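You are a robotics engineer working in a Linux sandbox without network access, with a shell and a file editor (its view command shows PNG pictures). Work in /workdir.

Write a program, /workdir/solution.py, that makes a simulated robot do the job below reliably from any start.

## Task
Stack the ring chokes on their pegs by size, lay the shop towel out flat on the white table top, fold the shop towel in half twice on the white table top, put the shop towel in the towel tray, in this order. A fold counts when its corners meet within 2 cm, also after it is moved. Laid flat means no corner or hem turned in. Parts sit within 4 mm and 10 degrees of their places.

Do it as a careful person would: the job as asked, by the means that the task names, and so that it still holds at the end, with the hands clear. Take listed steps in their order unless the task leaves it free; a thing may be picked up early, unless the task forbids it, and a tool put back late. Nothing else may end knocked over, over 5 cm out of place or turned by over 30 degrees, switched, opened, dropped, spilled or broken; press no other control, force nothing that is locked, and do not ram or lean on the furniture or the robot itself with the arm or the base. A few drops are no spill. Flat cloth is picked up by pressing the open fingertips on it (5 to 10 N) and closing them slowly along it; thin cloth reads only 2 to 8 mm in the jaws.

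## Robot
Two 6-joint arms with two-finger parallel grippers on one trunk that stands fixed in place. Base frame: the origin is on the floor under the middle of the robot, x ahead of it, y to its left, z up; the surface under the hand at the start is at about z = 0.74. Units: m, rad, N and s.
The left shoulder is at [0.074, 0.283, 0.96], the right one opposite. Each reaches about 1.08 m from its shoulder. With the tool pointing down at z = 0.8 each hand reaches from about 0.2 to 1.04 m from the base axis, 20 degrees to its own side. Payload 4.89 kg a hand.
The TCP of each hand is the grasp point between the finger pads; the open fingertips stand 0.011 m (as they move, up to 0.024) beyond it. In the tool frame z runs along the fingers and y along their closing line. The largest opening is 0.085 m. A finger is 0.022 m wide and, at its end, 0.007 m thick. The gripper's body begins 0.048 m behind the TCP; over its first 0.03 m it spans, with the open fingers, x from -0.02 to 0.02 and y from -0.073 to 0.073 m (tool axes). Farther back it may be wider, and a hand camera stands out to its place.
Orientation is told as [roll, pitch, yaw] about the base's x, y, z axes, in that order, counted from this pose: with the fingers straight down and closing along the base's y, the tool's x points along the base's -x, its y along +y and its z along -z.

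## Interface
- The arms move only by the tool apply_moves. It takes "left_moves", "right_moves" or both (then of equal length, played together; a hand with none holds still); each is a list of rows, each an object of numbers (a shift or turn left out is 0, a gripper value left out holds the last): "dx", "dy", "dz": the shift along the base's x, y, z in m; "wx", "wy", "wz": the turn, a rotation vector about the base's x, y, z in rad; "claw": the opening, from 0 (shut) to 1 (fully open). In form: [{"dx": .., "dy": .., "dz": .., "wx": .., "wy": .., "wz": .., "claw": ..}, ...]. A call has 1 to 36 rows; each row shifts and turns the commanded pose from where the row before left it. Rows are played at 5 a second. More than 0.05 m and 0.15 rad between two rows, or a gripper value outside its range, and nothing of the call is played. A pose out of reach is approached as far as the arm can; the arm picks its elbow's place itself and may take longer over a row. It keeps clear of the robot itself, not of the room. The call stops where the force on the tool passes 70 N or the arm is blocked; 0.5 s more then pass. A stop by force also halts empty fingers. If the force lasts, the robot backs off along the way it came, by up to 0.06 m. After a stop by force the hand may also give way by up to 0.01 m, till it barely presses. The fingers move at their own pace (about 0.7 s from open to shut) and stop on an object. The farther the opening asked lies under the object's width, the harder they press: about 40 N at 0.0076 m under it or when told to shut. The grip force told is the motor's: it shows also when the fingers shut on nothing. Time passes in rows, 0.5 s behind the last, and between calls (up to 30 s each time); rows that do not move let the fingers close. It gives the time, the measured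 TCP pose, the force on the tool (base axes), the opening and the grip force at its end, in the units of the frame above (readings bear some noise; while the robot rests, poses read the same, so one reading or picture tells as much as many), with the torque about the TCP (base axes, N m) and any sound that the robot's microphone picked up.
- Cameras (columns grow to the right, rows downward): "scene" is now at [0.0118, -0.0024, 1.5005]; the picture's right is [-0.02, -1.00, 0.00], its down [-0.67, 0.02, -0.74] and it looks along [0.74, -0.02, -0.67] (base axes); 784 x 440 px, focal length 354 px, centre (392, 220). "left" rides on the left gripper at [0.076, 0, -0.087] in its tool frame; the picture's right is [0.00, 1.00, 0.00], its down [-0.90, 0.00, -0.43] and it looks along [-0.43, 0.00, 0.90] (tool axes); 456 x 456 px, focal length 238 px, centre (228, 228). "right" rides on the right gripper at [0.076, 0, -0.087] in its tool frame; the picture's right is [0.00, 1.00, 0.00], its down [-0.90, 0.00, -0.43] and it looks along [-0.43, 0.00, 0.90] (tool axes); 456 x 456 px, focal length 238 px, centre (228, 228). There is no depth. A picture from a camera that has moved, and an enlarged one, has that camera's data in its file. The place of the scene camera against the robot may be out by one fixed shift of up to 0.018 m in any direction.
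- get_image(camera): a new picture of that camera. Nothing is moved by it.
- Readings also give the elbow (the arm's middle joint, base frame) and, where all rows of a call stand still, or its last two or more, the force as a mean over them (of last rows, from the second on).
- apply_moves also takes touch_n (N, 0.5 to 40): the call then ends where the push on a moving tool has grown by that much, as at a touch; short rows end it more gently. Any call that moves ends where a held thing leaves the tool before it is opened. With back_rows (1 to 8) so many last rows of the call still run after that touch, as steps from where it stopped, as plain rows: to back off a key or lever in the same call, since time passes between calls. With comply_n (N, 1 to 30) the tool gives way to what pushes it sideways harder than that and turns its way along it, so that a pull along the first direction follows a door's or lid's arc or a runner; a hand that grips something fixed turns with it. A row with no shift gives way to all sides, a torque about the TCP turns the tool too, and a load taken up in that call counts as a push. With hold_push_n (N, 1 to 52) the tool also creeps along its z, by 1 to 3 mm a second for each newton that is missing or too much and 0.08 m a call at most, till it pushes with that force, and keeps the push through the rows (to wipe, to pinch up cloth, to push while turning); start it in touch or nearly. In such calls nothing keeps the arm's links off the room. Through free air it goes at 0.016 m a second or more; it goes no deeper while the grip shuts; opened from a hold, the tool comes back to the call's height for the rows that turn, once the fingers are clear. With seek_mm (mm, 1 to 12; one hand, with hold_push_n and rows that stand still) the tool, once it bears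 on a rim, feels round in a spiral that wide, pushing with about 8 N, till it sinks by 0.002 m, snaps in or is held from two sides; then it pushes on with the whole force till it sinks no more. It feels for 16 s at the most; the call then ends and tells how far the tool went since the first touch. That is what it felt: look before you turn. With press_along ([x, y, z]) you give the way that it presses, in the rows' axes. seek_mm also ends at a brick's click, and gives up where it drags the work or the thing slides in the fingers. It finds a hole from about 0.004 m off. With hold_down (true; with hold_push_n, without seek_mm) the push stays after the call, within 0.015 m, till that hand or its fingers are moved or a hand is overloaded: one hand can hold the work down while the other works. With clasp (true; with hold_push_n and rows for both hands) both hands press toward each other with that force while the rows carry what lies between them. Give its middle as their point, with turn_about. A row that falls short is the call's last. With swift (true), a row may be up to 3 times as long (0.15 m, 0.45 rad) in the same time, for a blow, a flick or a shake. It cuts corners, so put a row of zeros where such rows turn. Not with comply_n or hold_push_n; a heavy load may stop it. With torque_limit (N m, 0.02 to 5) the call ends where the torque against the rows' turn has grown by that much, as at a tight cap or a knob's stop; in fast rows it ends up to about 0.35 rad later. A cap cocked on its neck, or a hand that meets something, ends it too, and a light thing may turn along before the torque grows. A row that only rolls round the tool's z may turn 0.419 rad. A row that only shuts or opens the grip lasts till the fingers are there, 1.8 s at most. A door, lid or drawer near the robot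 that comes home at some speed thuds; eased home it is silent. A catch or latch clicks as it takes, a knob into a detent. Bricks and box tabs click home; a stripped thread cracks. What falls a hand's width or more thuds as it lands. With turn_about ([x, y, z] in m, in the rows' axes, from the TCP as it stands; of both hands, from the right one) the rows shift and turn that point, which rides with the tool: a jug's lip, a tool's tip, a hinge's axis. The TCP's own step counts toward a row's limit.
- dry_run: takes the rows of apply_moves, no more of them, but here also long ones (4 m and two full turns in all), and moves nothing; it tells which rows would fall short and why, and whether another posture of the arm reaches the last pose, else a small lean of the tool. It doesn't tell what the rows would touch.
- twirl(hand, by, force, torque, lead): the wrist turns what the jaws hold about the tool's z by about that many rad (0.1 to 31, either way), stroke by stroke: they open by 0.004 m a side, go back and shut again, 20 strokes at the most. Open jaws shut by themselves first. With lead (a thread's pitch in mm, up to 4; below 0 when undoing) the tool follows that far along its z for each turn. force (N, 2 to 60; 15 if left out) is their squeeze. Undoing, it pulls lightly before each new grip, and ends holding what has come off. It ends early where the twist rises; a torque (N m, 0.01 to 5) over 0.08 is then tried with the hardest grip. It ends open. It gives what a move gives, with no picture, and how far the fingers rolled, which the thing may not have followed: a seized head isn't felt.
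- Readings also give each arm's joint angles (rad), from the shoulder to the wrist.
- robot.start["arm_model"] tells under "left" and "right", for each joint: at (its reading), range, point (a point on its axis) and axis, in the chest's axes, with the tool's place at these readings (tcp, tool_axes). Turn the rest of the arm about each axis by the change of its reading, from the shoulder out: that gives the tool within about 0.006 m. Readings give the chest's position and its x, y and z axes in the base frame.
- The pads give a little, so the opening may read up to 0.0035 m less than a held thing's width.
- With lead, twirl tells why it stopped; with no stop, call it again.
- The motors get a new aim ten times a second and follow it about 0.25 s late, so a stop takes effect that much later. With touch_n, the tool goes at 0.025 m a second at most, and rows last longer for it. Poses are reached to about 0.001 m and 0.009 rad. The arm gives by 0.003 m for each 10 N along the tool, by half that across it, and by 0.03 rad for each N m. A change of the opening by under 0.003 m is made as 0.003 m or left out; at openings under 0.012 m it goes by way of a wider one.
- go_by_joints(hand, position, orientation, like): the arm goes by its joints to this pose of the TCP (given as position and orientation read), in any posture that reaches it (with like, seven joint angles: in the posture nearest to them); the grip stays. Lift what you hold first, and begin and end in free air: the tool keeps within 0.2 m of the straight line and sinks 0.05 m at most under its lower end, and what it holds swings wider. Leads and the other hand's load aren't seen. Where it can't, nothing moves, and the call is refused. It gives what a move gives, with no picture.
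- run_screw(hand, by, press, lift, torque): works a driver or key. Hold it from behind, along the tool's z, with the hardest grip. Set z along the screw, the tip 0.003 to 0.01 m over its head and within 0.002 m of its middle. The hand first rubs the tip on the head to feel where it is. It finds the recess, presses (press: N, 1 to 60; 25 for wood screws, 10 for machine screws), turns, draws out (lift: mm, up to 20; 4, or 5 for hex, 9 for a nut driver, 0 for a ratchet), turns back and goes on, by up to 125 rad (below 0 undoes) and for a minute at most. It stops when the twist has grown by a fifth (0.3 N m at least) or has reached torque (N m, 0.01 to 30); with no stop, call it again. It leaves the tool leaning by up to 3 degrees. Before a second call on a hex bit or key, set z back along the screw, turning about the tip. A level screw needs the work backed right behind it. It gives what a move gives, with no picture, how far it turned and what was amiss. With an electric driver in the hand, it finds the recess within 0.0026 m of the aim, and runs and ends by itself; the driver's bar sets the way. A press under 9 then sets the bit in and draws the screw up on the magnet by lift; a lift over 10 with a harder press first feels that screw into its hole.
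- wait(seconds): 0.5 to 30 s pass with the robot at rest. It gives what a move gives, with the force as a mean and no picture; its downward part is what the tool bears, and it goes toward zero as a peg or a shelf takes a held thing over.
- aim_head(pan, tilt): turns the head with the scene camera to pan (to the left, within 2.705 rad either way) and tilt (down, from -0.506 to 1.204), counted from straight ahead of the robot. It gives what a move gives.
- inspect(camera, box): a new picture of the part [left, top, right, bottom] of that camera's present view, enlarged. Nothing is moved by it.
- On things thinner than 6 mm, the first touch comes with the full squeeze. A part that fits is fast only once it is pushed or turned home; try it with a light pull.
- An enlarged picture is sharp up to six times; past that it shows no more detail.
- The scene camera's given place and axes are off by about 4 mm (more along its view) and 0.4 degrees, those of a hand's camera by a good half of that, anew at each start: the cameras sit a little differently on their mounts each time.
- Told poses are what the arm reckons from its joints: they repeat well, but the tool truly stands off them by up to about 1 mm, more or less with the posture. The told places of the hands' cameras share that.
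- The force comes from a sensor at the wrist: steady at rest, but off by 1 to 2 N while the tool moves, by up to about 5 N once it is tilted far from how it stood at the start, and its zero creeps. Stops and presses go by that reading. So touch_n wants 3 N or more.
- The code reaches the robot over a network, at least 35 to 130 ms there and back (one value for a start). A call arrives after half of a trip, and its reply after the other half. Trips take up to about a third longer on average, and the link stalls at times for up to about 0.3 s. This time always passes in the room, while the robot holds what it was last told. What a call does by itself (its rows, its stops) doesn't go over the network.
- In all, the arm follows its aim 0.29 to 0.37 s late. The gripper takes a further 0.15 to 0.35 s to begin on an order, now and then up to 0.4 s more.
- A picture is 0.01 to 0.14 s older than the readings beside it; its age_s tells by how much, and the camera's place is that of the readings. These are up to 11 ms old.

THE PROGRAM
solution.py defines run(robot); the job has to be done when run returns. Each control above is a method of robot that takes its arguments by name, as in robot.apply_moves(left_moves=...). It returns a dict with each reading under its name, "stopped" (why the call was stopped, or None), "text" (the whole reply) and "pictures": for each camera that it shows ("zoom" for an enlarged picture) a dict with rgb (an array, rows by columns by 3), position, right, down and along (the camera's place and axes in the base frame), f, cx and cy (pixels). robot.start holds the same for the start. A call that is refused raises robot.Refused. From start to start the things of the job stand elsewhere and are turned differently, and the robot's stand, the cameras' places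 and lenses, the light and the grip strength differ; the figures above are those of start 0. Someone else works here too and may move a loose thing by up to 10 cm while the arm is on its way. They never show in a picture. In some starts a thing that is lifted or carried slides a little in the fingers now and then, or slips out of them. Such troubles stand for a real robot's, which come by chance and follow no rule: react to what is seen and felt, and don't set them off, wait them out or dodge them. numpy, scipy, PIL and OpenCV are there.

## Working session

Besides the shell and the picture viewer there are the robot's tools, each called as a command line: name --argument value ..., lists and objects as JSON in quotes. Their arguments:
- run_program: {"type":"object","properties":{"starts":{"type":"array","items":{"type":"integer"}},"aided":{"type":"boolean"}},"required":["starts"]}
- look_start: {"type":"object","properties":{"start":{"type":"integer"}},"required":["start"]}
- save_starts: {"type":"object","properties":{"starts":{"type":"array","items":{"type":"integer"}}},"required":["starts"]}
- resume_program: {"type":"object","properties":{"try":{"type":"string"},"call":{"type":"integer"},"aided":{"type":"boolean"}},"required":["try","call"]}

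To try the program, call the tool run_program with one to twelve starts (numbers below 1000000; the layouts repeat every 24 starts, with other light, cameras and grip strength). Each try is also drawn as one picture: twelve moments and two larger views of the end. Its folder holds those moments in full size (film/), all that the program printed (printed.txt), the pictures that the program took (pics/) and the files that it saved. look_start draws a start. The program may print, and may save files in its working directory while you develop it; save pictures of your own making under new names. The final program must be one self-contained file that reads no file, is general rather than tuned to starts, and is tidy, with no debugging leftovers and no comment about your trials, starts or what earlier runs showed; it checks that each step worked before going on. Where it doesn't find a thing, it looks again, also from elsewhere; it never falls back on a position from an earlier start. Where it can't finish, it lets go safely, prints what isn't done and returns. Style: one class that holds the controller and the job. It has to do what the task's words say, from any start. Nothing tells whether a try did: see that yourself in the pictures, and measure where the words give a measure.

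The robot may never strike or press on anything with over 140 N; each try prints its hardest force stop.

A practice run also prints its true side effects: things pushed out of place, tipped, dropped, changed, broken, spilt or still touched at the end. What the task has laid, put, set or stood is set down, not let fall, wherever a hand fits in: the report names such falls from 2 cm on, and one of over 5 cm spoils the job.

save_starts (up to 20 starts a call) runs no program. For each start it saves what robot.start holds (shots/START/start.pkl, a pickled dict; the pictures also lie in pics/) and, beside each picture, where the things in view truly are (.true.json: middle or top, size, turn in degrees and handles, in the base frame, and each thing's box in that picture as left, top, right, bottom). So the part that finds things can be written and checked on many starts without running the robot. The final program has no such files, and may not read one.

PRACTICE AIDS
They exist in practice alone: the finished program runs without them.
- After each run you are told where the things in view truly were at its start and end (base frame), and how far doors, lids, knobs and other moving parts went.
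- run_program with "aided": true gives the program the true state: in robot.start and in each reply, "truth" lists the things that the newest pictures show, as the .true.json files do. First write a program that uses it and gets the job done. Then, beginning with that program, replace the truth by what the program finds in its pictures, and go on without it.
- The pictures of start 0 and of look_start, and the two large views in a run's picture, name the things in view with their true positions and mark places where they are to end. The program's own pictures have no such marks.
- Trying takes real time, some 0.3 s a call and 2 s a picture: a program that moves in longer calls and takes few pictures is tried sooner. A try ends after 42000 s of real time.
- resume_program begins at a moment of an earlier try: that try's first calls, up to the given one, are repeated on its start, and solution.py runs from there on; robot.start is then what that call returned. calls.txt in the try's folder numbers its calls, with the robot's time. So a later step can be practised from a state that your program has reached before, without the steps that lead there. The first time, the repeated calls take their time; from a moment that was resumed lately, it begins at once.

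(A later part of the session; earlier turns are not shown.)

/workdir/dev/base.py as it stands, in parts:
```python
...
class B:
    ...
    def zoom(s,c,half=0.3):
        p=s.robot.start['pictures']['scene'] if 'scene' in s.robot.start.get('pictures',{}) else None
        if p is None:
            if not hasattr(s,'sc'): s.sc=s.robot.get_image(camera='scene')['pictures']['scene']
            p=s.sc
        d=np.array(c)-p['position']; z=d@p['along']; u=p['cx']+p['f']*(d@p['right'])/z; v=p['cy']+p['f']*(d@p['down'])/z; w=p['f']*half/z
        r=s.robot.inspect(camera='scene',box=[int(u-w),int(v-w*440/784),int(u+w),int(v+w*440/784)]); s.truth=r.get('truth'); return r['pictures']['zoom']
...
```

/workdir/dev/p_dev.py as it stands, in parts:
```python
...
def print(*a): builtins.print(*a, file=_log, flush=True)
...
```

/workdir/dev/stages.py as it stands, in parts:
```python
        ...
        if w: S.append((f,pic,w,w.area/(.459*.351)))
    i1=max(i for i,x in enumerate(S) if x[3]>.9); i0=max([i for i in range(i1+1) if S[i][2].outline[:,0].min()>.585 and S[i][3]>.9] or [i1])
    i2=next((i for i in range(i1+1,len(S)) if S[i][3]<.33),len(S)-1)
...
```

View /workdir/dev/v.png

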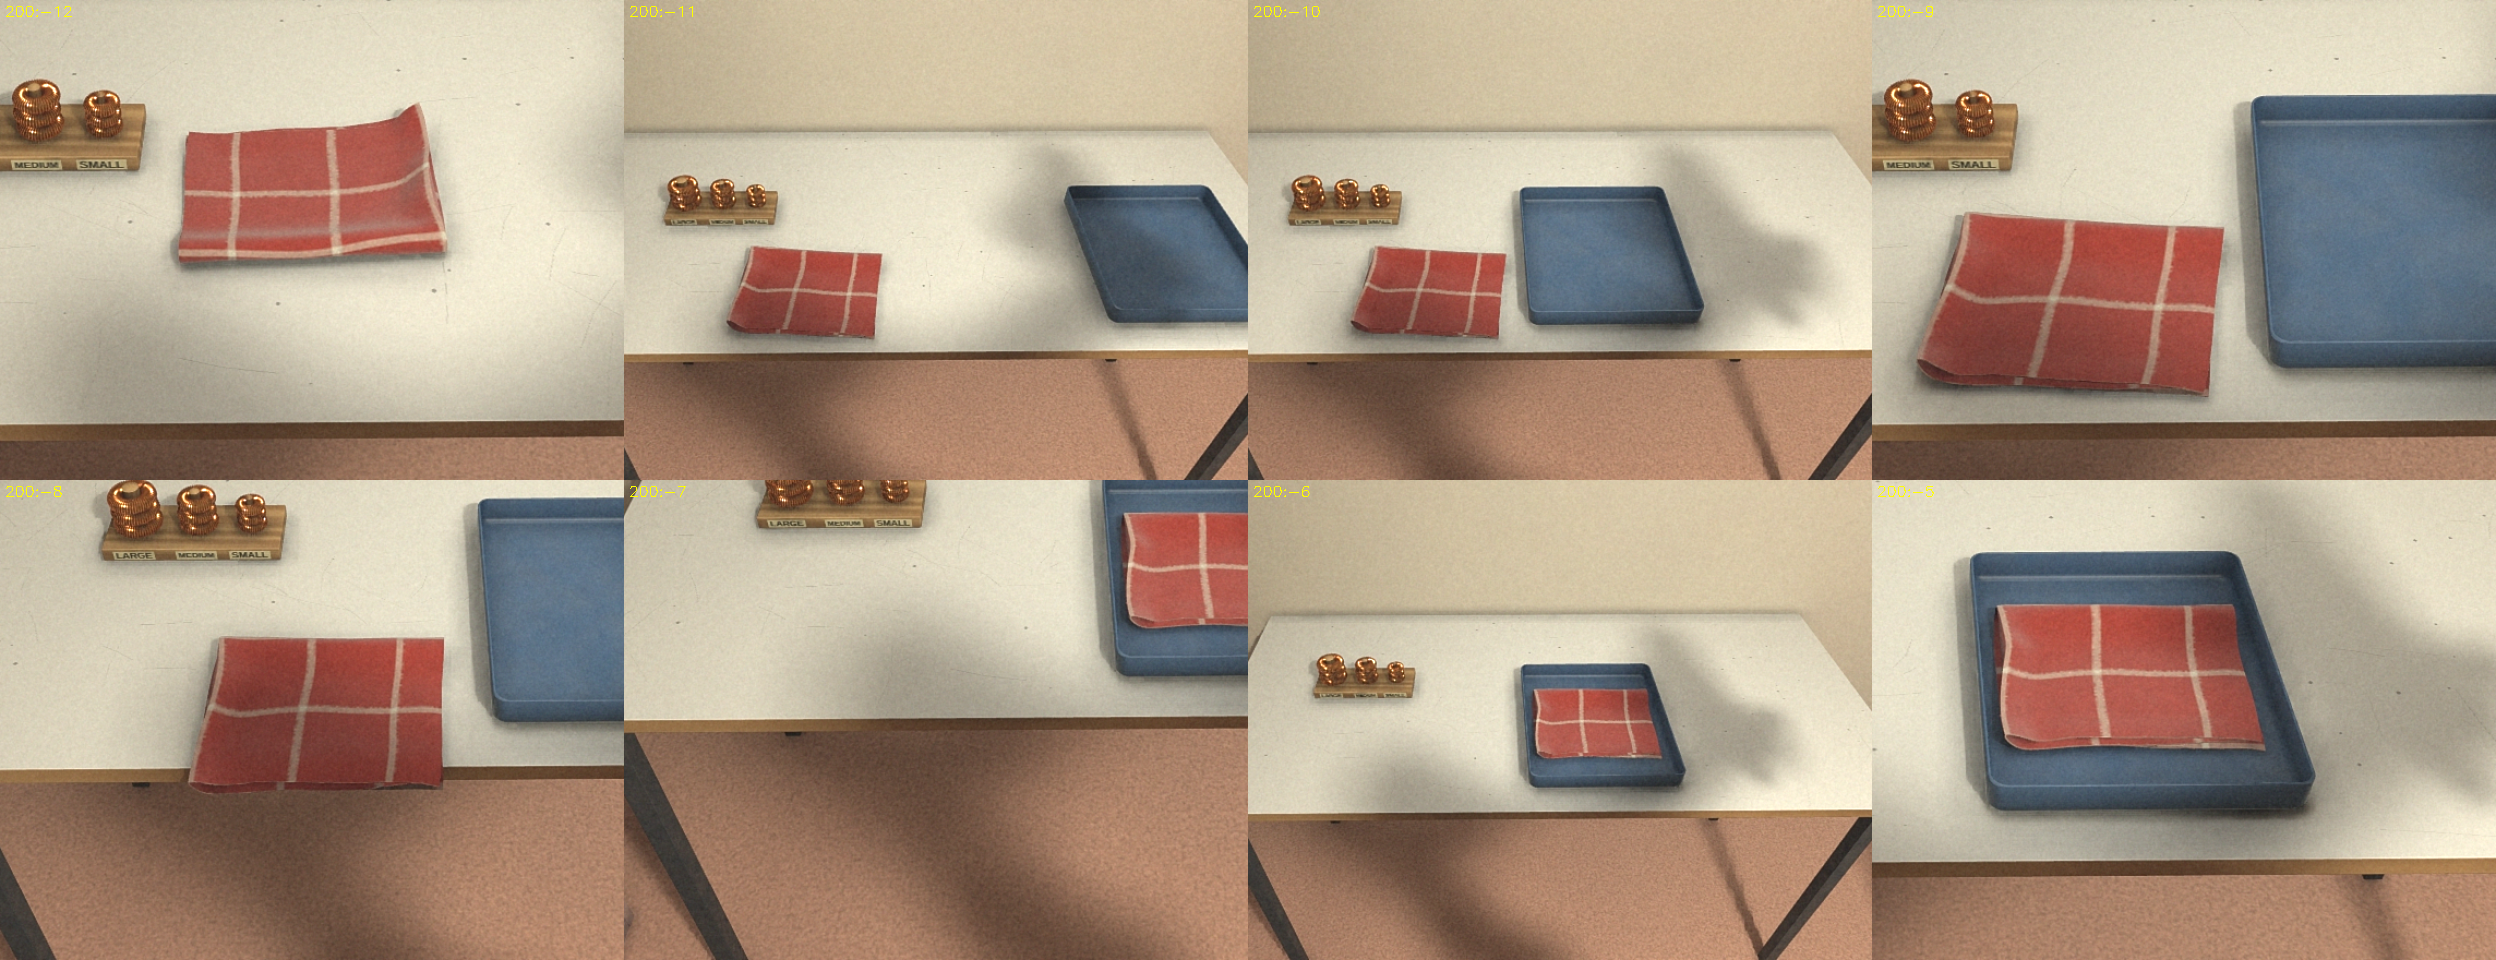

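run_program --starts '[212,213,214,215,216,217,218,219,220,221,222,223]' --aided false

```text
start 212: the program ran to its end; ended at 663 s after 335 calls; force stops 0; side effects: none; picture: runs/032_start212/film.png
truly, at the start (base frame, m): large ring choke middle [0.715, 0.406, 0.749], turned -78.0 degrees; large ring choke middle [0.748, 0.195, 0.749], turned -94.0 degrees; large ring choke middle [0.857, 0.019, 0.749], turned -167.0 degrees; medium ring choke middle [0.664, 0.282, 0.748], turned -132.0 degrees; medium ring choke middle [0.76, 0.095, 0.748], turned 117.0 degrees; medium ring choke middle [0.823, 0.281, 0.748], turned -76.0 degrees; small ring choke middle [0.637, 0.116, 0.746], turned -120.0 degrees; small ring choke middle [0.808, 0.374, 0.746], turned -45.0 degrees; small ring choke middle [0.855, 0.105, 0.746], turned -167.0 degrees; shop towel middle [0.873, -0.108, 0.746], its own corners [[0.689, -0.019, 0.741], [0.731, -0.25, 0.741], [1.058, -0.207, 0.741], [1.021, 0.005, 0.741]], 45% lying open; white table top top [0.89, -0.13, 0.74], turned -90.0 degrees; towel tray top [0.795, -0.535, 0.744], turned -90.0 degrees
truly, at the end (base frame, m): large ring choke middle [0.921, 0.309, 0.802], turned -79.0 degrees; large ring choke middle [0.921, 0.309, 0.784], turned -93.0 degrees; large ring choke middle [0.92, 0.309, 0.767], turned -166.0 degrees; medium ring choke middle [0.92, 0.239, 0.797], turned -131.0 degrees; medium ring choke middle [0.92, 0.239, 0.781], turned 118.0 degrees; medium ring choke middle [0.919, 0.239, 0.766], turned -37.0 degrees; small ring choke middle [0.92, 0.179, 0.789], turned -126.0 degrees; small ring choke middle [0.92, 0.179, 0.777], turned -47.0 degrees; small ring choke middle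 [0.921, 0.179, 0.764], turned -161.0 degrees; shop towel middle [0.794, -0.532, 0.749], its own corners [[0.703, -0.642, 0.746], [0.712, -0.643, 0.745], [0.706, -0.643, 0.749], [0.71, -0.636, 0.748]], 26% lying open; white table top top [0.89, -0.13, 0.74], turned -90.0 degrees; towel tray top [0.793, -0.537, 0.744], turned -90.0 degrees; towel tray middle [0.793, -0.537, 0.757], turned -90.0 degrees
The job is done.

start 213: the program ran to its end; ended at 677 s after 327 calls; force stops 0; side effects: none; picture: runs/032_start213/film.png
truly, at the start (base frame, m): large ring choke middle [0.655, 0.394, 0.749], turned -17.0 degrees; large ring choke middle [0.785, 0.306, 0.749], turned 104.0 degrees; large ring choke middle [0.858, 0.124, 0.749], turned -56.0 degrees; medium ring choke middle [0.654, 0.277, 0.748], turned 40.0 degrees; medium ring choke middle [0.747, 0.089, 0.748], turned -98.0 degrees; medium ring choke middle [0.927, 0.392, 0.748], turned -138.0 degrees; small ring choke middle [0.636, 0.125, 0.746], turned 151.0 degrees; small ring choke middle [0.738, 0.373, 0.746], turned 175.0 degrees; small ring choke middle [0.697, 0.199, 0.746], turned 131.0 degrees; shop towel middle [0.799, -0.091, 0.746], its own corners [[0.613, -0.003, 0.741], [0.662, -0.239, 0.741], [0.983, -0.192, 0.741], [0.946, 0.024, 0.741]], 46% lying open; white table top top [0.89, -0.13, 0.74], turned -90.0 degrees; towel tray top [0.795, -0.535, 0.744], turned -90.0 degrees
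truly, at the end (base frame, m): large ring choke middle [0.919, 0.309, 0.802], turned -18.0 degrees; large ring choke middle [0.919, 0.309, 0.784], turned 104.0 degrees; large ring choke middle [0.919, 0.309, 0.767], turned -46.0 degrees; medium ring choke middle [0.919, 0.239, 0.797], turned 40.0 degrees; medium ring choke middle [0.92, 0.239, 0.781], turned -98.0 degrees; medium ring choke middle [0.92, 0.239, 0.766], turned -159.0 degrees; small ring choke middle [0.92, 0.179, 0.789], turned 152.0 degrees; small ring choke middle [0.921, 0.179, 0.764], turned 175.0 degrees; small ring choke middle [0.92, 0.178, 0.777], turned 126.0 degrees; shop towel middle [0.797, -0.54, 0.748], its own corners [[0.708, -0.656, 0.745], [0.719, -0.654, 0.745], [0.714, -0.65, 0.75], [0.717, -0.647, 0.749]], 27% lying open; white table top top [0.89, -0.13, 0.74], turned -90.0 degrees; towel tray top [0.798, -0.537, 0.744], turned -90.0 degrees; towel tray middle [0.798, -0.537, 0.757], turned -90.0 degrees
The job is done.

start 214: the program ran to its end; ended at 682 s after 334 calls; force stops 0; side effects: none; picture: runs/032_start214/film.png
truly, at the start (base frame, m): large ring choke middle [0.678, 0.329, 0.749], turned -83.0 degrees; large ring choke middle [0.74, 0.228, 0.749], turned -89.0 degrees; large ring choke middle [0.835, 0.11, 0.749], turned -110.0 degrees; medium ring choke middle [0.653, 0.251, 0.748], turned -94.0 degrees; medium ring choke middle [0.684, 0.022, 0.748], turned 162.0 degrees; medium ring choke middle [0.758, 0.322, 0.748], turned -115.0 degrees; small ring choke middle [0.631, 0.09, 0.746], turned 129.0 degrees; small ring choke middle [0.709, 0.421, 0.746], turned 165.0 degrees; small ring choke middle [0.826, 0.227,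 0.746], turned -97.0 degrees; shop towel middle [0.835, -0.102, 0.746], its own corners [[0.631, -0.09, 0.741], [0.757, -0.288, 0.741], [1.044, -0.128, 0.741], [0.931, 0.058, 0.741]], 46% lying open; white table top top [0.89, -0.13, 0.74], turned -90.0 degrees; towel tray top [0.795, -0.535, 0.744], turned -90.0 degrees
truly, at the end (base frame, m): large ring choke middle [0.92, 0.308, 0.802], turned -83.0 degrees; large ring choke middle [0.92, 0.308, 0.784], turned -90.0 degrees; large ring choke middle [0.919, 0.309, 0.767], turned -110.0 degrees; medium ring choke middle [0.92, 0.239, 0.797], turned -93.0 degrees; medium ring choke middle [0.92, 0.239, 0.781], turned 162.0 degrees; medium ring choke middle [0.921, 0.239, 0.766], turned -115.0 degrees; small ring choke middle [0.919, 0.179, 0.789], turned 129.0 degrees; small ring choke middle [0.92, 0.179, 0.777], turned 165.0 degrees; small ring choke middle [0.921, 0.179, 0.764], turned -91.0 degrees; shop towel middle [0.798, -0.537, 0.748], its own corners [[0.706, -0.651, 0.745], [0.717, -0.648, 0.745], [0.711, -0.644, 0.751], [0.714, -0.644, 0.749]], 27% lying open; white table top top [0.89, -0.13, 0.74], turned -90.0 degrees; towel tray top [0.796, -0.534, 0.744], turned -90.0 degrees; towel tray middle [0.796, -0.534, 0.757], turned -90.0 degrees
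The job is done.

start 215: the program ran to its end; ended at 703 s after 323 calls; force stops 0; side effects: none; picture: runs/032_start215/film.png
truly, at the start (base frame, m): large ring choke middle [0.703, 0.489, 0.749], turned -166.0 degrees; large ring choke middle [0.723, 0.301, 0.749], turned -103.0 degrees; large ring choke middle [0.897, 0.106, 0.749], turned -62.0 degrees; medium ring choke middle [0.647, 0.312, 0.748], turned 90.0 degrees; medium ring choke middle [0.781, 0.112, 0.748], turned -71.0 degrees; medium ring choke middle [0.863, 0.433, 0.748], turned -146.0 degrees; small ring choke middle [0.703, 0.138, 0.746], turned 145.0 degrees; small ring choke middle [0.789, 0.416, 0.746], turned -131.0 degrees; small ring choke middle [0.798, 0.318, 0.746], turned 24.0 degrees; shop towel middle [0.806, -0.041, 0.747], its own corners [[0.603, -0.006, 0.741], [0.714, -0.22, 0.741], [1.012, -0.089, 0.742], [0.928, 0.098, 0.758]], 46% lying open; white table top top [0.89, -0.08, 0.74], turned -90.0 degrees; towel tray top [0.795, -0.485, 0.744], turned -90.0 degrees
truly, at the end (base frame, m): large ring choke middle [0.919, 0.358, 0.784], turned -155.0 degrees; large ring choke middle [0.921, 0.359, 0.767], turned -126.0 degrees; large ring choke middle [0.919, 0.359, 0.802], turned -55.0 degrees; medium ring choke middle [0.921, 0.289, 0.797], turned 90.0 degrees; medium ring choke middle [0.921, 0.289, 0.781], turned -71.0 degrees; medium ring choke middle [0.92, 0.29, 0.766], turned -148.0 degrees; small ring choke middle [0.92, 0.229, 0.789], turned 145.0 degrees; small ring choke middle [0.92, 0.229, 0.777], turned -129.0 degrees; small ring choke middle [0.92, 0.229, 0.764], turned 22.0 degrees; shop towel middle [0.795, -0.484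, 0.748], its own corners [[0.704, -0.594, 0.746], [0.711, -0.594, 0.745], [0.704, -0.592, 0.749], [0.707, -0.583, 0.748]], 26% lying open; white table top top [0.89, -0.08, 0.74], turned -90.0 degrees; towel tray top [0.792, -0.489, 0.744], turned -90.0 degrees; towel tray middle [0.792, -0.489, 0.757], turned -90.0 degrees
The job is done.

start 216: the program ran to its end; ended at 697 s after 342 calls; force stops 0; side effects: none; picture: runs/032_start216/film.png
truly, at the start (base frame, m): large ring choke middle [0.66, 0.425, 0.749], turned 59.0 degrees; large ring choke middle [0.755, 0.327, 0.749], turned -101.0 degrees; large ring choke middle [0.776, 0.099, 0.749], turned -94.0 degrees; medium ring choke middle [0.668, 0.302, 0.748], turned -71.0 degrees; medium ring choke middle [0.684, 0.082, 0.748], turned -166.0 degrees; medium ring choke middle [0.979, 0.407, 0.748], turned 124.0 degrees; small ring choke middle [0.643, 0.179, 0.746], turned -84.0 degrees; small ring choke middle [0.78, 0.436, 0.746], turned -174.0 degrees; small ring choke middle [0.809, 0.217, 0.746], turned -11.0 degrees; shop towel middle [0.862, -0.163, 0.746], its own corners [[0.658, -0.142, 0.741], [0.777, -0.345, 0.741], [1.069, -0.196, 0.741], [0.963, -0.005, 0.741]], 46% lying open; white table top top [0.89, -0.13, 0.74], turned -90.0 degrees; towel tray top [0.795, -0.535, 0.744], turned -90.0 degrees
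truly, at the end (base frame, m): large ring choke middle [0.919, 0.309, 0.802], turned 58.0 degrees; large ring choke middle [0.919, 0.309, 0.784], turned -100.0 degrees; large ring choke middle [0.919, 0.309, 0.767], turned -91.0 degrees; medium ring choke middle [0.92, 0.239, 0.797], turned -70.0 degrees; medium ring choke middle [0.921, 0.239, 0.781], turned -164.0 degrees; medium ring choke middle [0.92, 0.239, 0.766], turned 125.0 degrees; small ring choke middle [0.92, 0.18, 0.789], turned -88.0 degrees; small ring choke middle [0.919, 0.179, 0.777], turned -170.0 degrees; small ring choke middle [0.919, 0.179, 0.764], turned -13.0 degrees; shop towel middle [0.798, -0.545, 0.748], its own corners [[0.711, -0.661, 0.746], [0.719, -0.658, 0.745], [0.715, -0.655, 0.751], [0.717, -0.652, 0.749]], 27% lying open; white table top top [0.89, -0.13, 0.74], turned -90.0 degrees; towel tray top [0.801, -0.541, 0.744], turned -90.0 degrees; towel tray middle [0.801, -0.541, 0.757], turned -90.0 degrees
The job is done.

start 217: the program ran to its end; ended at 731 s after 348 calls; force stops 0; side effects: none; picture: runs/032_start217/film.png
truly, at the start (base frame, m): large ring choke middle [0.63, 0.366, 0.749], turned -155.0 degrees; large ring choke middle [0.758, 0.3, 0.749], turned -113.0 degrees; large ring choke middle [0.874, 0.083, 0.749], turned 127.0 degrees; medium ring choke middle [0.66, 0.263, 0.748], turned 169.0 degrees; medium ring choke middle [0.788, 0.036, 0.748], turned -74.0 degrees; medium ring choke middle [0.912, 0.418, 0.748], turned 142.0 degrees; small ring choke middle [0.708, 0.035, 0.746], turned -167.0 degrees; small ring choke middle [0.785, 0.432, 0.746], turned 108.0 degrees; small ring choke middle [0.762, 0.222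, 0.746], turned -146.0 degrees; shop towel middle [0.813, -0.123, 0.747], its own corners [[0.66, 0.015, 0.741], [0.637, -0.218, 0.741], [0.959, -0.277, 0.741], [0.988, -0.056, 0.741]], 45% lying open; white table top top [0.89, -0.13, 0.74], turned -90.0 degrees; towel tray top [0.795, -0.535, 0.744], turned -90.0 degrees; towel tray middle [0.795, -0.535, 0.757], turned -90.0 degrees
truly, at the end (base frame, m): large ring choke middle [0.919, 0.309, 0.802], turned -162.0 degrees; large ring choke middle [0.919, 0.309, 0.784], turned -122.0 degrees; large ring choke middle [0.92, 0.308, 0.767], turned 129.0 degrees; medium ring choke middle [0.92, 0.239, 0.797], turned 169.0 degrees; medium ring choke middle [0.92, 0.239, 0.781], turned -73.0 degrees; medium ring choke middle [0.92, 0.239, 0.766], turned 143.0 degrees; small ring choke middle [0.919, 0.179, 0.789], turned -165.0 degrees; small ring choke middle [0.921, 0.179, 0.764], turned 89.0 degrees; small ring choke middle [0.919, 0.179, 0.777], turned -146.0 degrees; shop towel middle [0.797, -0.536, 0.748], its own corners [[0.706, -0.428, 0.748], [0.707, -0.438, 0.748], [0.705, -0.43, 0.747], [0.712, -0.425, 0.745]], 26% lying open; white table top top [0.89, -0.13, 0.74], turned -90.0 degrees; towel tray top [0.796, -0.536, 0.744], turned -90.0 degrees; towel tray middle [0.796, -0.536, 0.757], turned -90.0 degrees
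The job is done.

start 218: the program ran to its end; ended at 713 s after 354 calls; force stops 0; side effects: none; picture: runs/032_start218/film.png
truly, at the start (base frame, m): large ring choke middle [0.67, 0.418, 0.749], turned -149.0 degrees; large ring choke middle [0.725, 0.254, 0.749], turned -30.0 degrees; large ring choke middle [0.836, 0.14, 0.749], turned -113.0 degrees; medium ring choke middle [0.663, 0.341, 0.748], turned 97.0 degrees; medium ring choke middle [0.78, 0.046, 0.748], turned -114.0 degrees; medium ring choke middle [0.827, 0.349, 0.748], turned 35.0 degrees; small ring choke middle [0.633, 0.065, 0.746], turned -54.0 degrees; small ring choke middle [0.818, 0.426, 0.746], turned 112.0 degrees; small ring choke middle [0.76, 0.177, 0.746], turned -42.0 degrees; shop towel middle [0.798, -0.127, 0.746], its own corners [[0.622, -0.022, 0.741], [0.644, -0.256, 0.741], [0.972, -0.247, 0.742], [0.957, -0.028, 0.741]], 45% lying open; white table top top [0.89, -0.13, 0.74], turned -90.0 degrees; towel tray top [0.795, -0.535, 0.744], turned -90.0 degrees
truly, at the end (base frame, m): large ring choke middle [0.92, 0.308, 0.802], turned -154.0 degrees; large ring choke middle [0.92, 0.309, 0.784], turned -30.0 degrees; large ring choke middle [0.919, 0.309, 0.767], turned -74.0 degrees; medium ring choke middle [0.92, 0.239, 0.797], turned 96.0 degrees; medium ring choke middle [0.921, 0.238, 0.781], turned -114.0 degrees; medium ring choke middle [0.921, 0.239, 0.766], turned 5.0 degrees; small ring choke middle [0.92, 0.178, 0.789], turned -54.0 degrees; small ring choke middle [0.92, 0.179, 0.764], turned 112.0 degrees; small ring choke middle [0.92, 0.178, 0.777], turned -42.0 degrees; shop towel middle [0.792, -0.539, 0.748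], its own corners [[0.701, -0.655, 0.745], [0.713, -0.65, 0.745], [0.707, -0.647, 0.75], [0.71, -0.647, 0.748]], 27% lying open; white table top top [0.89, -0.13, 0.74], turned -90.0 degrees; towel tray top [0.793, -0.537, 0.744], turned -90.0 degrees; towel tray middle [0.793, -0.537, 0.757], turned -90.0 degrees
The job is done.

start 219: the program ran to its end; ended at 686 s after 335 calls; force stops 0; side effects: none; picture: runs/032_start219/film.png
truly, at the start (base frame, m): large ring choke middle [0.65, 0.452, 0.749], turned 166.0 degrees; large ring choke middle [0.82, 0.327, 0.749], turned -83.0 degrees; large ring choke middle [0.739, 0.07, 0.749], turned -51.0 degrees; medium ring choke middle [0.647, 0.37, 0.748], turned -44.0 degrees; medium ring choke middle [0.746, 0.186, 0.748], turned -67.0 degrees; medium ring choke middle [0.829, 0.411, 0.748], turned 34.0 degrees; small ring choke middle [0.651, 0.132, 0.746], turned -77.0 degrees; small ring choke middle [0.737, 0.292, 0.746], turned -118.0 degrees; small ring choke middle [0.814, 0.231, 0.746], turned -66.0 degrees; shop towel middle [0.901, -0.111, 0.746], its own corners [[0.751, 0.03, 0.741], [0.721, -0.201, 0.741], [1.046, -0.26, 0.741], [1.077, -0.047, 0.741]], 45% lying open; white table top top [0.89, -0.13, 0.74], turned -90.0 degrees; towel tray top [0.795, -0.535, 0.744], turned -90.0 degrees; towel tray middle [0.795, -0.535, 0.757], turned -90.0 degrees
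truly, at the end (base frame, m): large ring choke middle [0.919, 0.309, 0.802], turned 164.0 degrees; large ring choke middle [0.92, 0.309, 0.767], turned -32.0 degrees; large ring choke middle [0.919, 0.309, 0.784], turned -72.0 degrees; medium ring choke middle [0.919, 0.238, 0.797], turned -52.0 degrees; medium ring choke middle [0.92, 0.238, 0.781], turned -67.0 degrees; medium ring choke middle [0.92, 0.239, 0.766], turned 29.0 degrees; small ring choke middle [0.919, 0.18, 0.789], turned -78.0 degrees; small ring choke middle [0.92, 0.179, 0.777], turned -120.0 degrees; small ring choke middle [0.92, 0.179, 0.764], turned -67.0 degrees; shop towel middle [0.794, -0.538, 0.748], its own corners [[0.705, -0.654, 0.746], [0.715, -0.65, 0.745], [0.711, -0.646, 0.751], [0.713, -0.647, 0.749]], 26% lying open; white table top top [0.89, -0.13, 0.74], turned -90.0 degrees; towel tray top [0.793, -0.537, 0.744], turned -90.0 degrees; towel tray middle [0.793, -0.537, 0.757], turned -90.0 degrees
The job is done.

start 220: the program ran to its end; ended at 714 s after 330 calls; force stops 0; side effects: none; picture: runs/032_start220/film.png
truly, at the start (base frame, m): large ring choke middle [0.645, 0.464, 0.749], turned -91.0 degrees; large ring choke middle [0.804, 0.404, 0.749], turned 80.0 degrees; large ring choke middle [0.718, 0.059, 0.749], turned -81.0 degrees; medium ring choke middle [0.73, 0.287, 0.748], turned -63.0 degrees; medium ring choke middle [0.845, 0.065, 0.748], turned -87.0 degrees; medium ring choke middle [1.008, 0.353, 0.748], turned 151.0 degrees; small ring choke middle [0.792, 0.152, 0.746], turned -79.0 degrees; small ring choke middle [0.828, 0.323, 0.746], turned 46.0 degrees; small ring choke middle [0.776, 0.222, 0.746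], turned -97.0 degrees; shop towel middle [0.836, -0.093, 0.746], its own corners [[0.644, -0.02, 0.741], [0.707, -0.248, 0.741], [1.028, -0.18, 0.741], [0.975, 0.033, 0.741]], 46% lying open; white table top top [0.89, -0.13, 0.74], turned -90.0 degrees; towel tray top [0.795, -0.535, 0.744], turned -90.0 degrees; towel tray middle [0.795, -0.535, 0.757], turned -90.0 degrees
truly, at the end (base frame, m): large ring choke middle [0.921, 0.309, 0.802], turned -92.0 degrees; large ring choke middle [0.921, 0.309, 0.767], turned 79.0 degrees; large ring choke middle [0.921, 0.309, 0.784], turned -82.0 degrees; medium ring choke middle [0.921, 0.239, 0.781], turned -63.0 degrees; medium ring choke middle [0.921, 0.239, 0.766], turned -91.0 degrees; medium ring choke middle [0.921, 0.239, 0.797], turned 70.0 degrees; small ring choke middle [0.92, 0.18, 0.777], turned -80.0 degrees; small ring choke middle [0.921, 0.179, 0.764], turned 88.0 degrees; small ring choke middle [0.92, 0.179, 0.789], turned -98.0 degrees; shop towel middle [0.8, -0.536, 0.749], its own corners [[0.71, -0.645, 0.746], [0.717, -0.645, 0.745], [0.709, -0.646, 0.749], [0.713, -0.638, 0.748]], 27% lying open; white table top top [0.89, -0.13, 0.74], turned -90.0 degrees; towel tray top [0.798, -0.538, 0.744], turned -90.0 degrees; towel tray middle [0.798, -0.538, 0.757], turned -90.0 degrees
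The job is done.

start 221: the program ran to its end; ended at 708 s after 335 calls; force stops 0; side effects: none; picture: runs/032_start221/film.png
truly, at the start (base frame, m): large ring choke middle [0.659, 0.383, 0.749], turned -88.0 degrees; large ring choke middle [0.747, 0.268, 0.749], turned -85.0 degrees; large ring choke middle [0.819, 0.127, 0.749], turned -131.0 degrees; medium ring choke middle [0.65, 0.274, 0.748], turned -107.0 degrees; medium ring choke middle [0.723, 0.09, 0.748], turned 102.0 degrees; medium ring choke middle [0.829, 0.376, 0.748], turned 36.0 degrees; small ring choke middle [0.647, 0.165, 0.746], turned 93.0 degrees; small ring choke middle [0.753, 0.394, 0.746], turned 5.0 degrees; small ring choke middle [0.844, 0.305, 0.746], turned -35.0 degrees; shop towel middle [0.848, -0.108, 0.747], its own corners [[0.674, 0.0, 0.741], [0.693, -0.236, 0.741], [1.019, -0.232, 0.743], [1.008, -0.011, 0.741]], 45% lying open; white table top top [0.89, -0.13, 0.74], turned -90.0 degrees; towel tray top [0.795, -0.535, 0.744], turned -90.0 degrees; towel tray middle [0.795, -0.535, 0.757], turned -90.0 degrees
truly, at the end (base frame, m): large ring choke middle [0.92, 0.31, 0.802], turned -91.0 degrees; large ring choke middle [0.921, 0.309, 0.784], turned -101.0 degrees; large ring choke middle [0.92, 0.309, 0.767], turned -123.0 degrees; medium ring choke middle [0.92, 0.239, 0.797], turned -107.0 degrees; medium ring choke middle [0.92, 0.239, 0.781], turned 101.0 degrees; medium ring choke middle [0.919, 0.238, 0.766], turned 30.0 degrees; small ring choke middle [0.92, 0.178, 0.789], turned 91.0 degrees; small ring choke middle [0.92, 0.178, 0.777], turned 5.0 degrees; small ring choke middle [0.921, 0.179, 0.764],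 turned 54.0 degrees; shop towel middle [0.796, -0.533, 0.749], its own corners [[0.703, -0.642, 0.745], [0.715, -0.644, 0.745], [0.706, -0.642, 0.75], [0.711, -0.635, 0.749]], 26% lying open; white table top top [0.89, -0.13, 0.74], turned -90.0 degrees; towel tray top [0.796, -0.535, 0.744], turned -90.0 degrees; towel tray middle [0.796, -0.535, 0.757], turned -90.0 degrees
The job is done.

start 222: the program ran to its end; ended at 751 s after 341 calls; force stops 0; side effects: none; picture: runs/032_start222/film.png
truly, at the start (base frame, m): large ring choke middle [0.653, 0.364, 0.749], turned 96.0 degrees; large ring choke middle [0.754, 0.308, 0.749], turned 64.0 degrees; large ring choke middle [0.9, 0.084, 0.749], turned -156.0 degrees; medium ring choke middle [0.655, 0.26, 0.748], turned -96.0 degrees; medium ring choke middle [0.749, 0.108, 0.748], turned -80.0 degrees; medium ring choke middle [0.883, 0.42, 0.748], turned 32.0 degrees; small ring choke middle [0.685, 0.093, 0.746], turned -154.0 degrees; small ring choke middle [0.724, 0.41, 0.746], turned 85.0 degrees; small ring choke middle [0.803, 0.183, 0.746], turned -65.0 degrees; shop towel middle [0.85, -0.111, 0.746], its own corners [[0.681, 0.006, 0.741], [0.689, -0.232, 0.741], [1.016, -0.24, 0.741], [1.014, -0.023, 0.741]], 45% lying open; white table top top [0.89, -0.13, 0.74], turned -90.0 degrees; towel tray top [0.795, -0.535, 0.744], turned -90.0 degrees
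truly, at the end (base frame, m): large ring choke middle [0.921, 0.309, 0.802], turned 89.0 degrees; large ring choke middle [0.921, 0.309, 0.784], turned 66.0 degrees; large ring choke middle [0.92, 0.309, 0.767], turned -155.0 degrees; medium ring choke middle [0.919, 0.238, 0.797], turned -91.0 degrees; medium ring choke middle [0.921, 0.239, 0.781], turned -52.0 degrees; medium ring choke middle [0.921, 0.239, 0.766], turned 53.0 degrees; small ring choke middle [0.92, 0.178, 0.789], turned -155.0 degrees; small ring choke middle [0.92, 0.179, 0.777], turned 87.0 degrees; small ring choke middle [0.919, 0.178, 0.764], turned -64.0 degrees; shop towel middle [0.798, -0.539, 0.749], its own corners [[0.711, -0.65, 0.746], [0.717, -0.652, 0.745], [0.711, -0.648, 0.749], [0.714, -0.641, 0.748]], 27% lying open; white table top top [0.89, -0.13, 0.74], turned -90.0 degrees; towel tray top [0.796, -0.539, 0.744], turned -90.0 degrees; towel tray middle [0.796, -0.539, 0.757], turned -90.0 degrees
The job is done.

start 223: the program ran to its end; ended at 698 s after 332 calls; force stops 0; side effects: none; picture: runs/032_start223/film.png
truly, at the start (base frame, m): large ring choke middle [0.656, 0.341, 0.749], turned -97.0 degrees; large ring choke middle [0.825, 0.204, 0.749], turned -165.0 degrees; large ring choke middle [0.836, 0.093, 0.749], turned 21.0 degrees; medium ring choke middle [0.66, 0.259, 0.748], turned 176.0 degrees; medium ring choke middle [0.677, 0.019, 0.748], turned -119.0 degrees; medium ring choke middle [0.886, 0.408, 0.748], turned -111.0 degrees; small ring choke middle [0.665, 0.131, 0.746], turned -150.0 degrees; small ring choke middle [0.736, 0.322, 0.746], turned -117.0 degrees; small ring choke middle [0.829, 0.316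, 0.746], turned 40.0 degrees; shop towel middle [0.796, -0.106, 0.746], its own corners [[0.601, -0.043, 0.741], [0.675, -0.267, 0.741], [0.992, -0.183, 0.741], [0.928, 0.026, 0.741]], 46% lying open; white table top top [0.89, -0.13, 0.74], turned -90.0 degrees; towel tray top [0.795, -0.535, 0.744], turned -90.0 degrees
truly, at the end (base frame, m): large ring choke middle [0.92, 0.309, 0.802], turned -96.0 degrees; large ring choke middle [0.92, 0.309, 0.784], turned -105.0 degrees; large ring choke middle [0.92, 0.309, 0.767], turned 20.0 degrees; medium ring choke middle [0.921, 0.239, 0.797], turned 176.0 degrees; medium ring choke middle [0.921, 0.239, 0.781], turned -120.0 degrees; medium ring choke middle [0.921, 0.238, 0.766], turned -100.0 degrees; small ring choke middle [0.919, 0.178, 0.789], turned -150.0 degrees; small ring choke middle [0.92, 0.178, 0.777], turned -117.0 degrees; small ring choke middle [0.92, 0.178, 0.764], turned 89.0 degrees; shop towel middle [0.79, -0.544, 0.748], its own corners [[0.705, -0.664, 0.746], [0.714, -0.658, 0.745], [0.711, -0.655, 0.752], [0.713, -0.655, 0.75]], 27% lying open; white table top top [0.89, -0.13, 0.74], turned -90.0 degrees; towel tray top [0.794, -0.541, 0.744], turned -90.0 degrees; towel tray middle [0.794, -0.541, 0.757], turned -90.0 degrees
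The job is done.
```

```bash
cd /workdir; cmp solution.py dev/final_r31.py && cmp solution.py runs/032_start223/solution.py && echo same; python3 - <<'EOF'
import numpy as np
C={212:[[0.703, -0.642, 0.746], [0.712, -0.643, 0.745], [0.706, -0.643, 0.749], [0.71, -0.636, 0.748]],
213:[[0.708, -0.656, 0.745], [0.719, -0.654, 0.745], [0.714, -0.65, 0.75], [0.717, -0.647, 0.749]],
214:[[0.706, -0.651, 0.745], [0.717, -0.648, 0.745], [0.711, -0.644, 0.751], [0.714, -0.644, 0.749]],
215:[[0.704, -0.594, 0.746], [0.711, -0.594, 0.745], [0.704, -0.592, 0.749], [0.707, -0.583, 0.748]],
216:[[0.711, -0.661, 0.746], [0.719, -0.658, 0.745], [0.715, -0.655, 0.751], [0.717, -0.652, 0.749]],
217:[[0.706, -0.428, 0.748], [0.707, -0.438, 0.748], [0.705, -0.43, 0.747], [0.712, -0.425, 0.745]],
218:[[0.701, -0.655, 0.745], [0.713, -0.65, 0.745], [0.707, -0.647, 0.75], [0.71, -0.647, 0.748]],
219:[[0.705, -0.654, 0.746], [0.715, -0.65, 0.745], [0.711, -0.646, 0.751], [0.713, -0.647, 0.749]],
220:[[0.71, -0.645, 0.746], [0.717, -0.645, 0.745], [0.709, -0.646, 0.749], [0.713, -0.638, 0.748]],
221:[[0.703, -0.642, 0.745], [0.715, -0.644, 0.745], [0.706, -0.642, 0.75], [0.711, -0.635, 0.749]],
222:[[0.711, -0.65, 0.746], [0.717, -0.652, 0.745], [0.711, -0.648, 0.749], [0.714, -0.641, 0.748]],
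223:[[0.705, -0.664, 0.746], [0.714, -0.658, 0.745], [0.711, -0.655, 0.752], [0.713, -0.655, 0.75]]}
for k,c in C.items():
    c=np.array(c); print(k, round(np.linalg.norm(c[:,None]-c[None],axis=-1).max()*1000,1))
EOF
sed -i 's/outline\[:,0\].min()>.585/outline[:,0].min()>.595/' dev/stages.py
python3 dev/stages.py dev/v.png 032 212,213,214,215,216,217 & python3 dev/stages.py dev/v2.png 032 218,219,220,221,222,223; wait
python3 - <<'EOF'
# order of scene (S) and hand (h) pictures in each try
import glob,json,re
for d in sorted(glob.glob('/workdir/runs/03[12]_start*')):
    s=''
    for f in sorted(glob.glob(d+'/pics/*zoom.json')):
        s+='S' if json.load(open(f))['position'][2]>1.4 else 'h'
    print(d[-3:], ' '.join(f'{m.group(0)[0]}{len(m.group(0))}' for m in re.finditer(r'S+|h+',s)))
EOF
```

```text
same
212 9.4
213 13.3
214 11.4
215 12.1
216 11.2
217 14.2
218 13.0
219 11.2
220 9.0
221 12.2
222 11.8
223 12.7
200 S2 h7 S2 h9 S1 h9 S1 h1 S39
201 S2 h7 S2 h9 S1 h9 S1 h1 S37
202 S2 h7 S2 h9 S1 h9 S1 h1 S38
203 S2 h7 S2 h9 S1 h9 S1 h1 S39
204 S2 h7 S2 h9 S1 h9 S1 h1 S43
205 S2 h7 S2 h9 S1 h6 S1 h4 S1 h1 S36
206 S2 h7 S2 h9 S1 h9 S1 h1 S37
207 S2 h7 S2 h9 S1 h1 S1 h9 S1 h1 S36
208 S2 h7 S2 h9 S1 h9 S1 h1 S37
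209 S2 h7 S2 h9 S1 h9 S1 h1 S37
210 S2 h7 S2 h9 S1 h1 S1 h9 S1 h1 S39
211 S2 h7 S2 h9 S1 h9 S1 h1 S37
212 S2 h7 S2 h9 S1 h9 S1 h1 S39
213 S2 h7 S2 h9 S1 h9 S1 h1 S37
214 S2 h7 S2 h9 S1 h9 S1 h1 S37
215 S2 h7 S2 h9 S1 h8 S1 h1 S1 h1 S36
216 S2 h7 S2 h9 S1 h9 S1 h1 S38
217 S2 h7 S2 h9 S1 h4 S1 h3 S1 h3 S1 h1 S1 h1 S35
218 S2 h7 S2 h9 S1 h7 S1 h3 S1 h1 S37
219 S2 h7 S2 h9 S1 h9 S1 h1 S38
220 S2 h7 S2 h10 S1 h8 S1 h2 S1 h1 S36
221 S2 h7 S2 h9 S1 h9 S1 h1 S37
222 S2 h7 S2 h9 S1 h9 S1 h1 S1 h1 S36
223 S2 h7 S2 h9 S1 h9 S1 h1 S37
```

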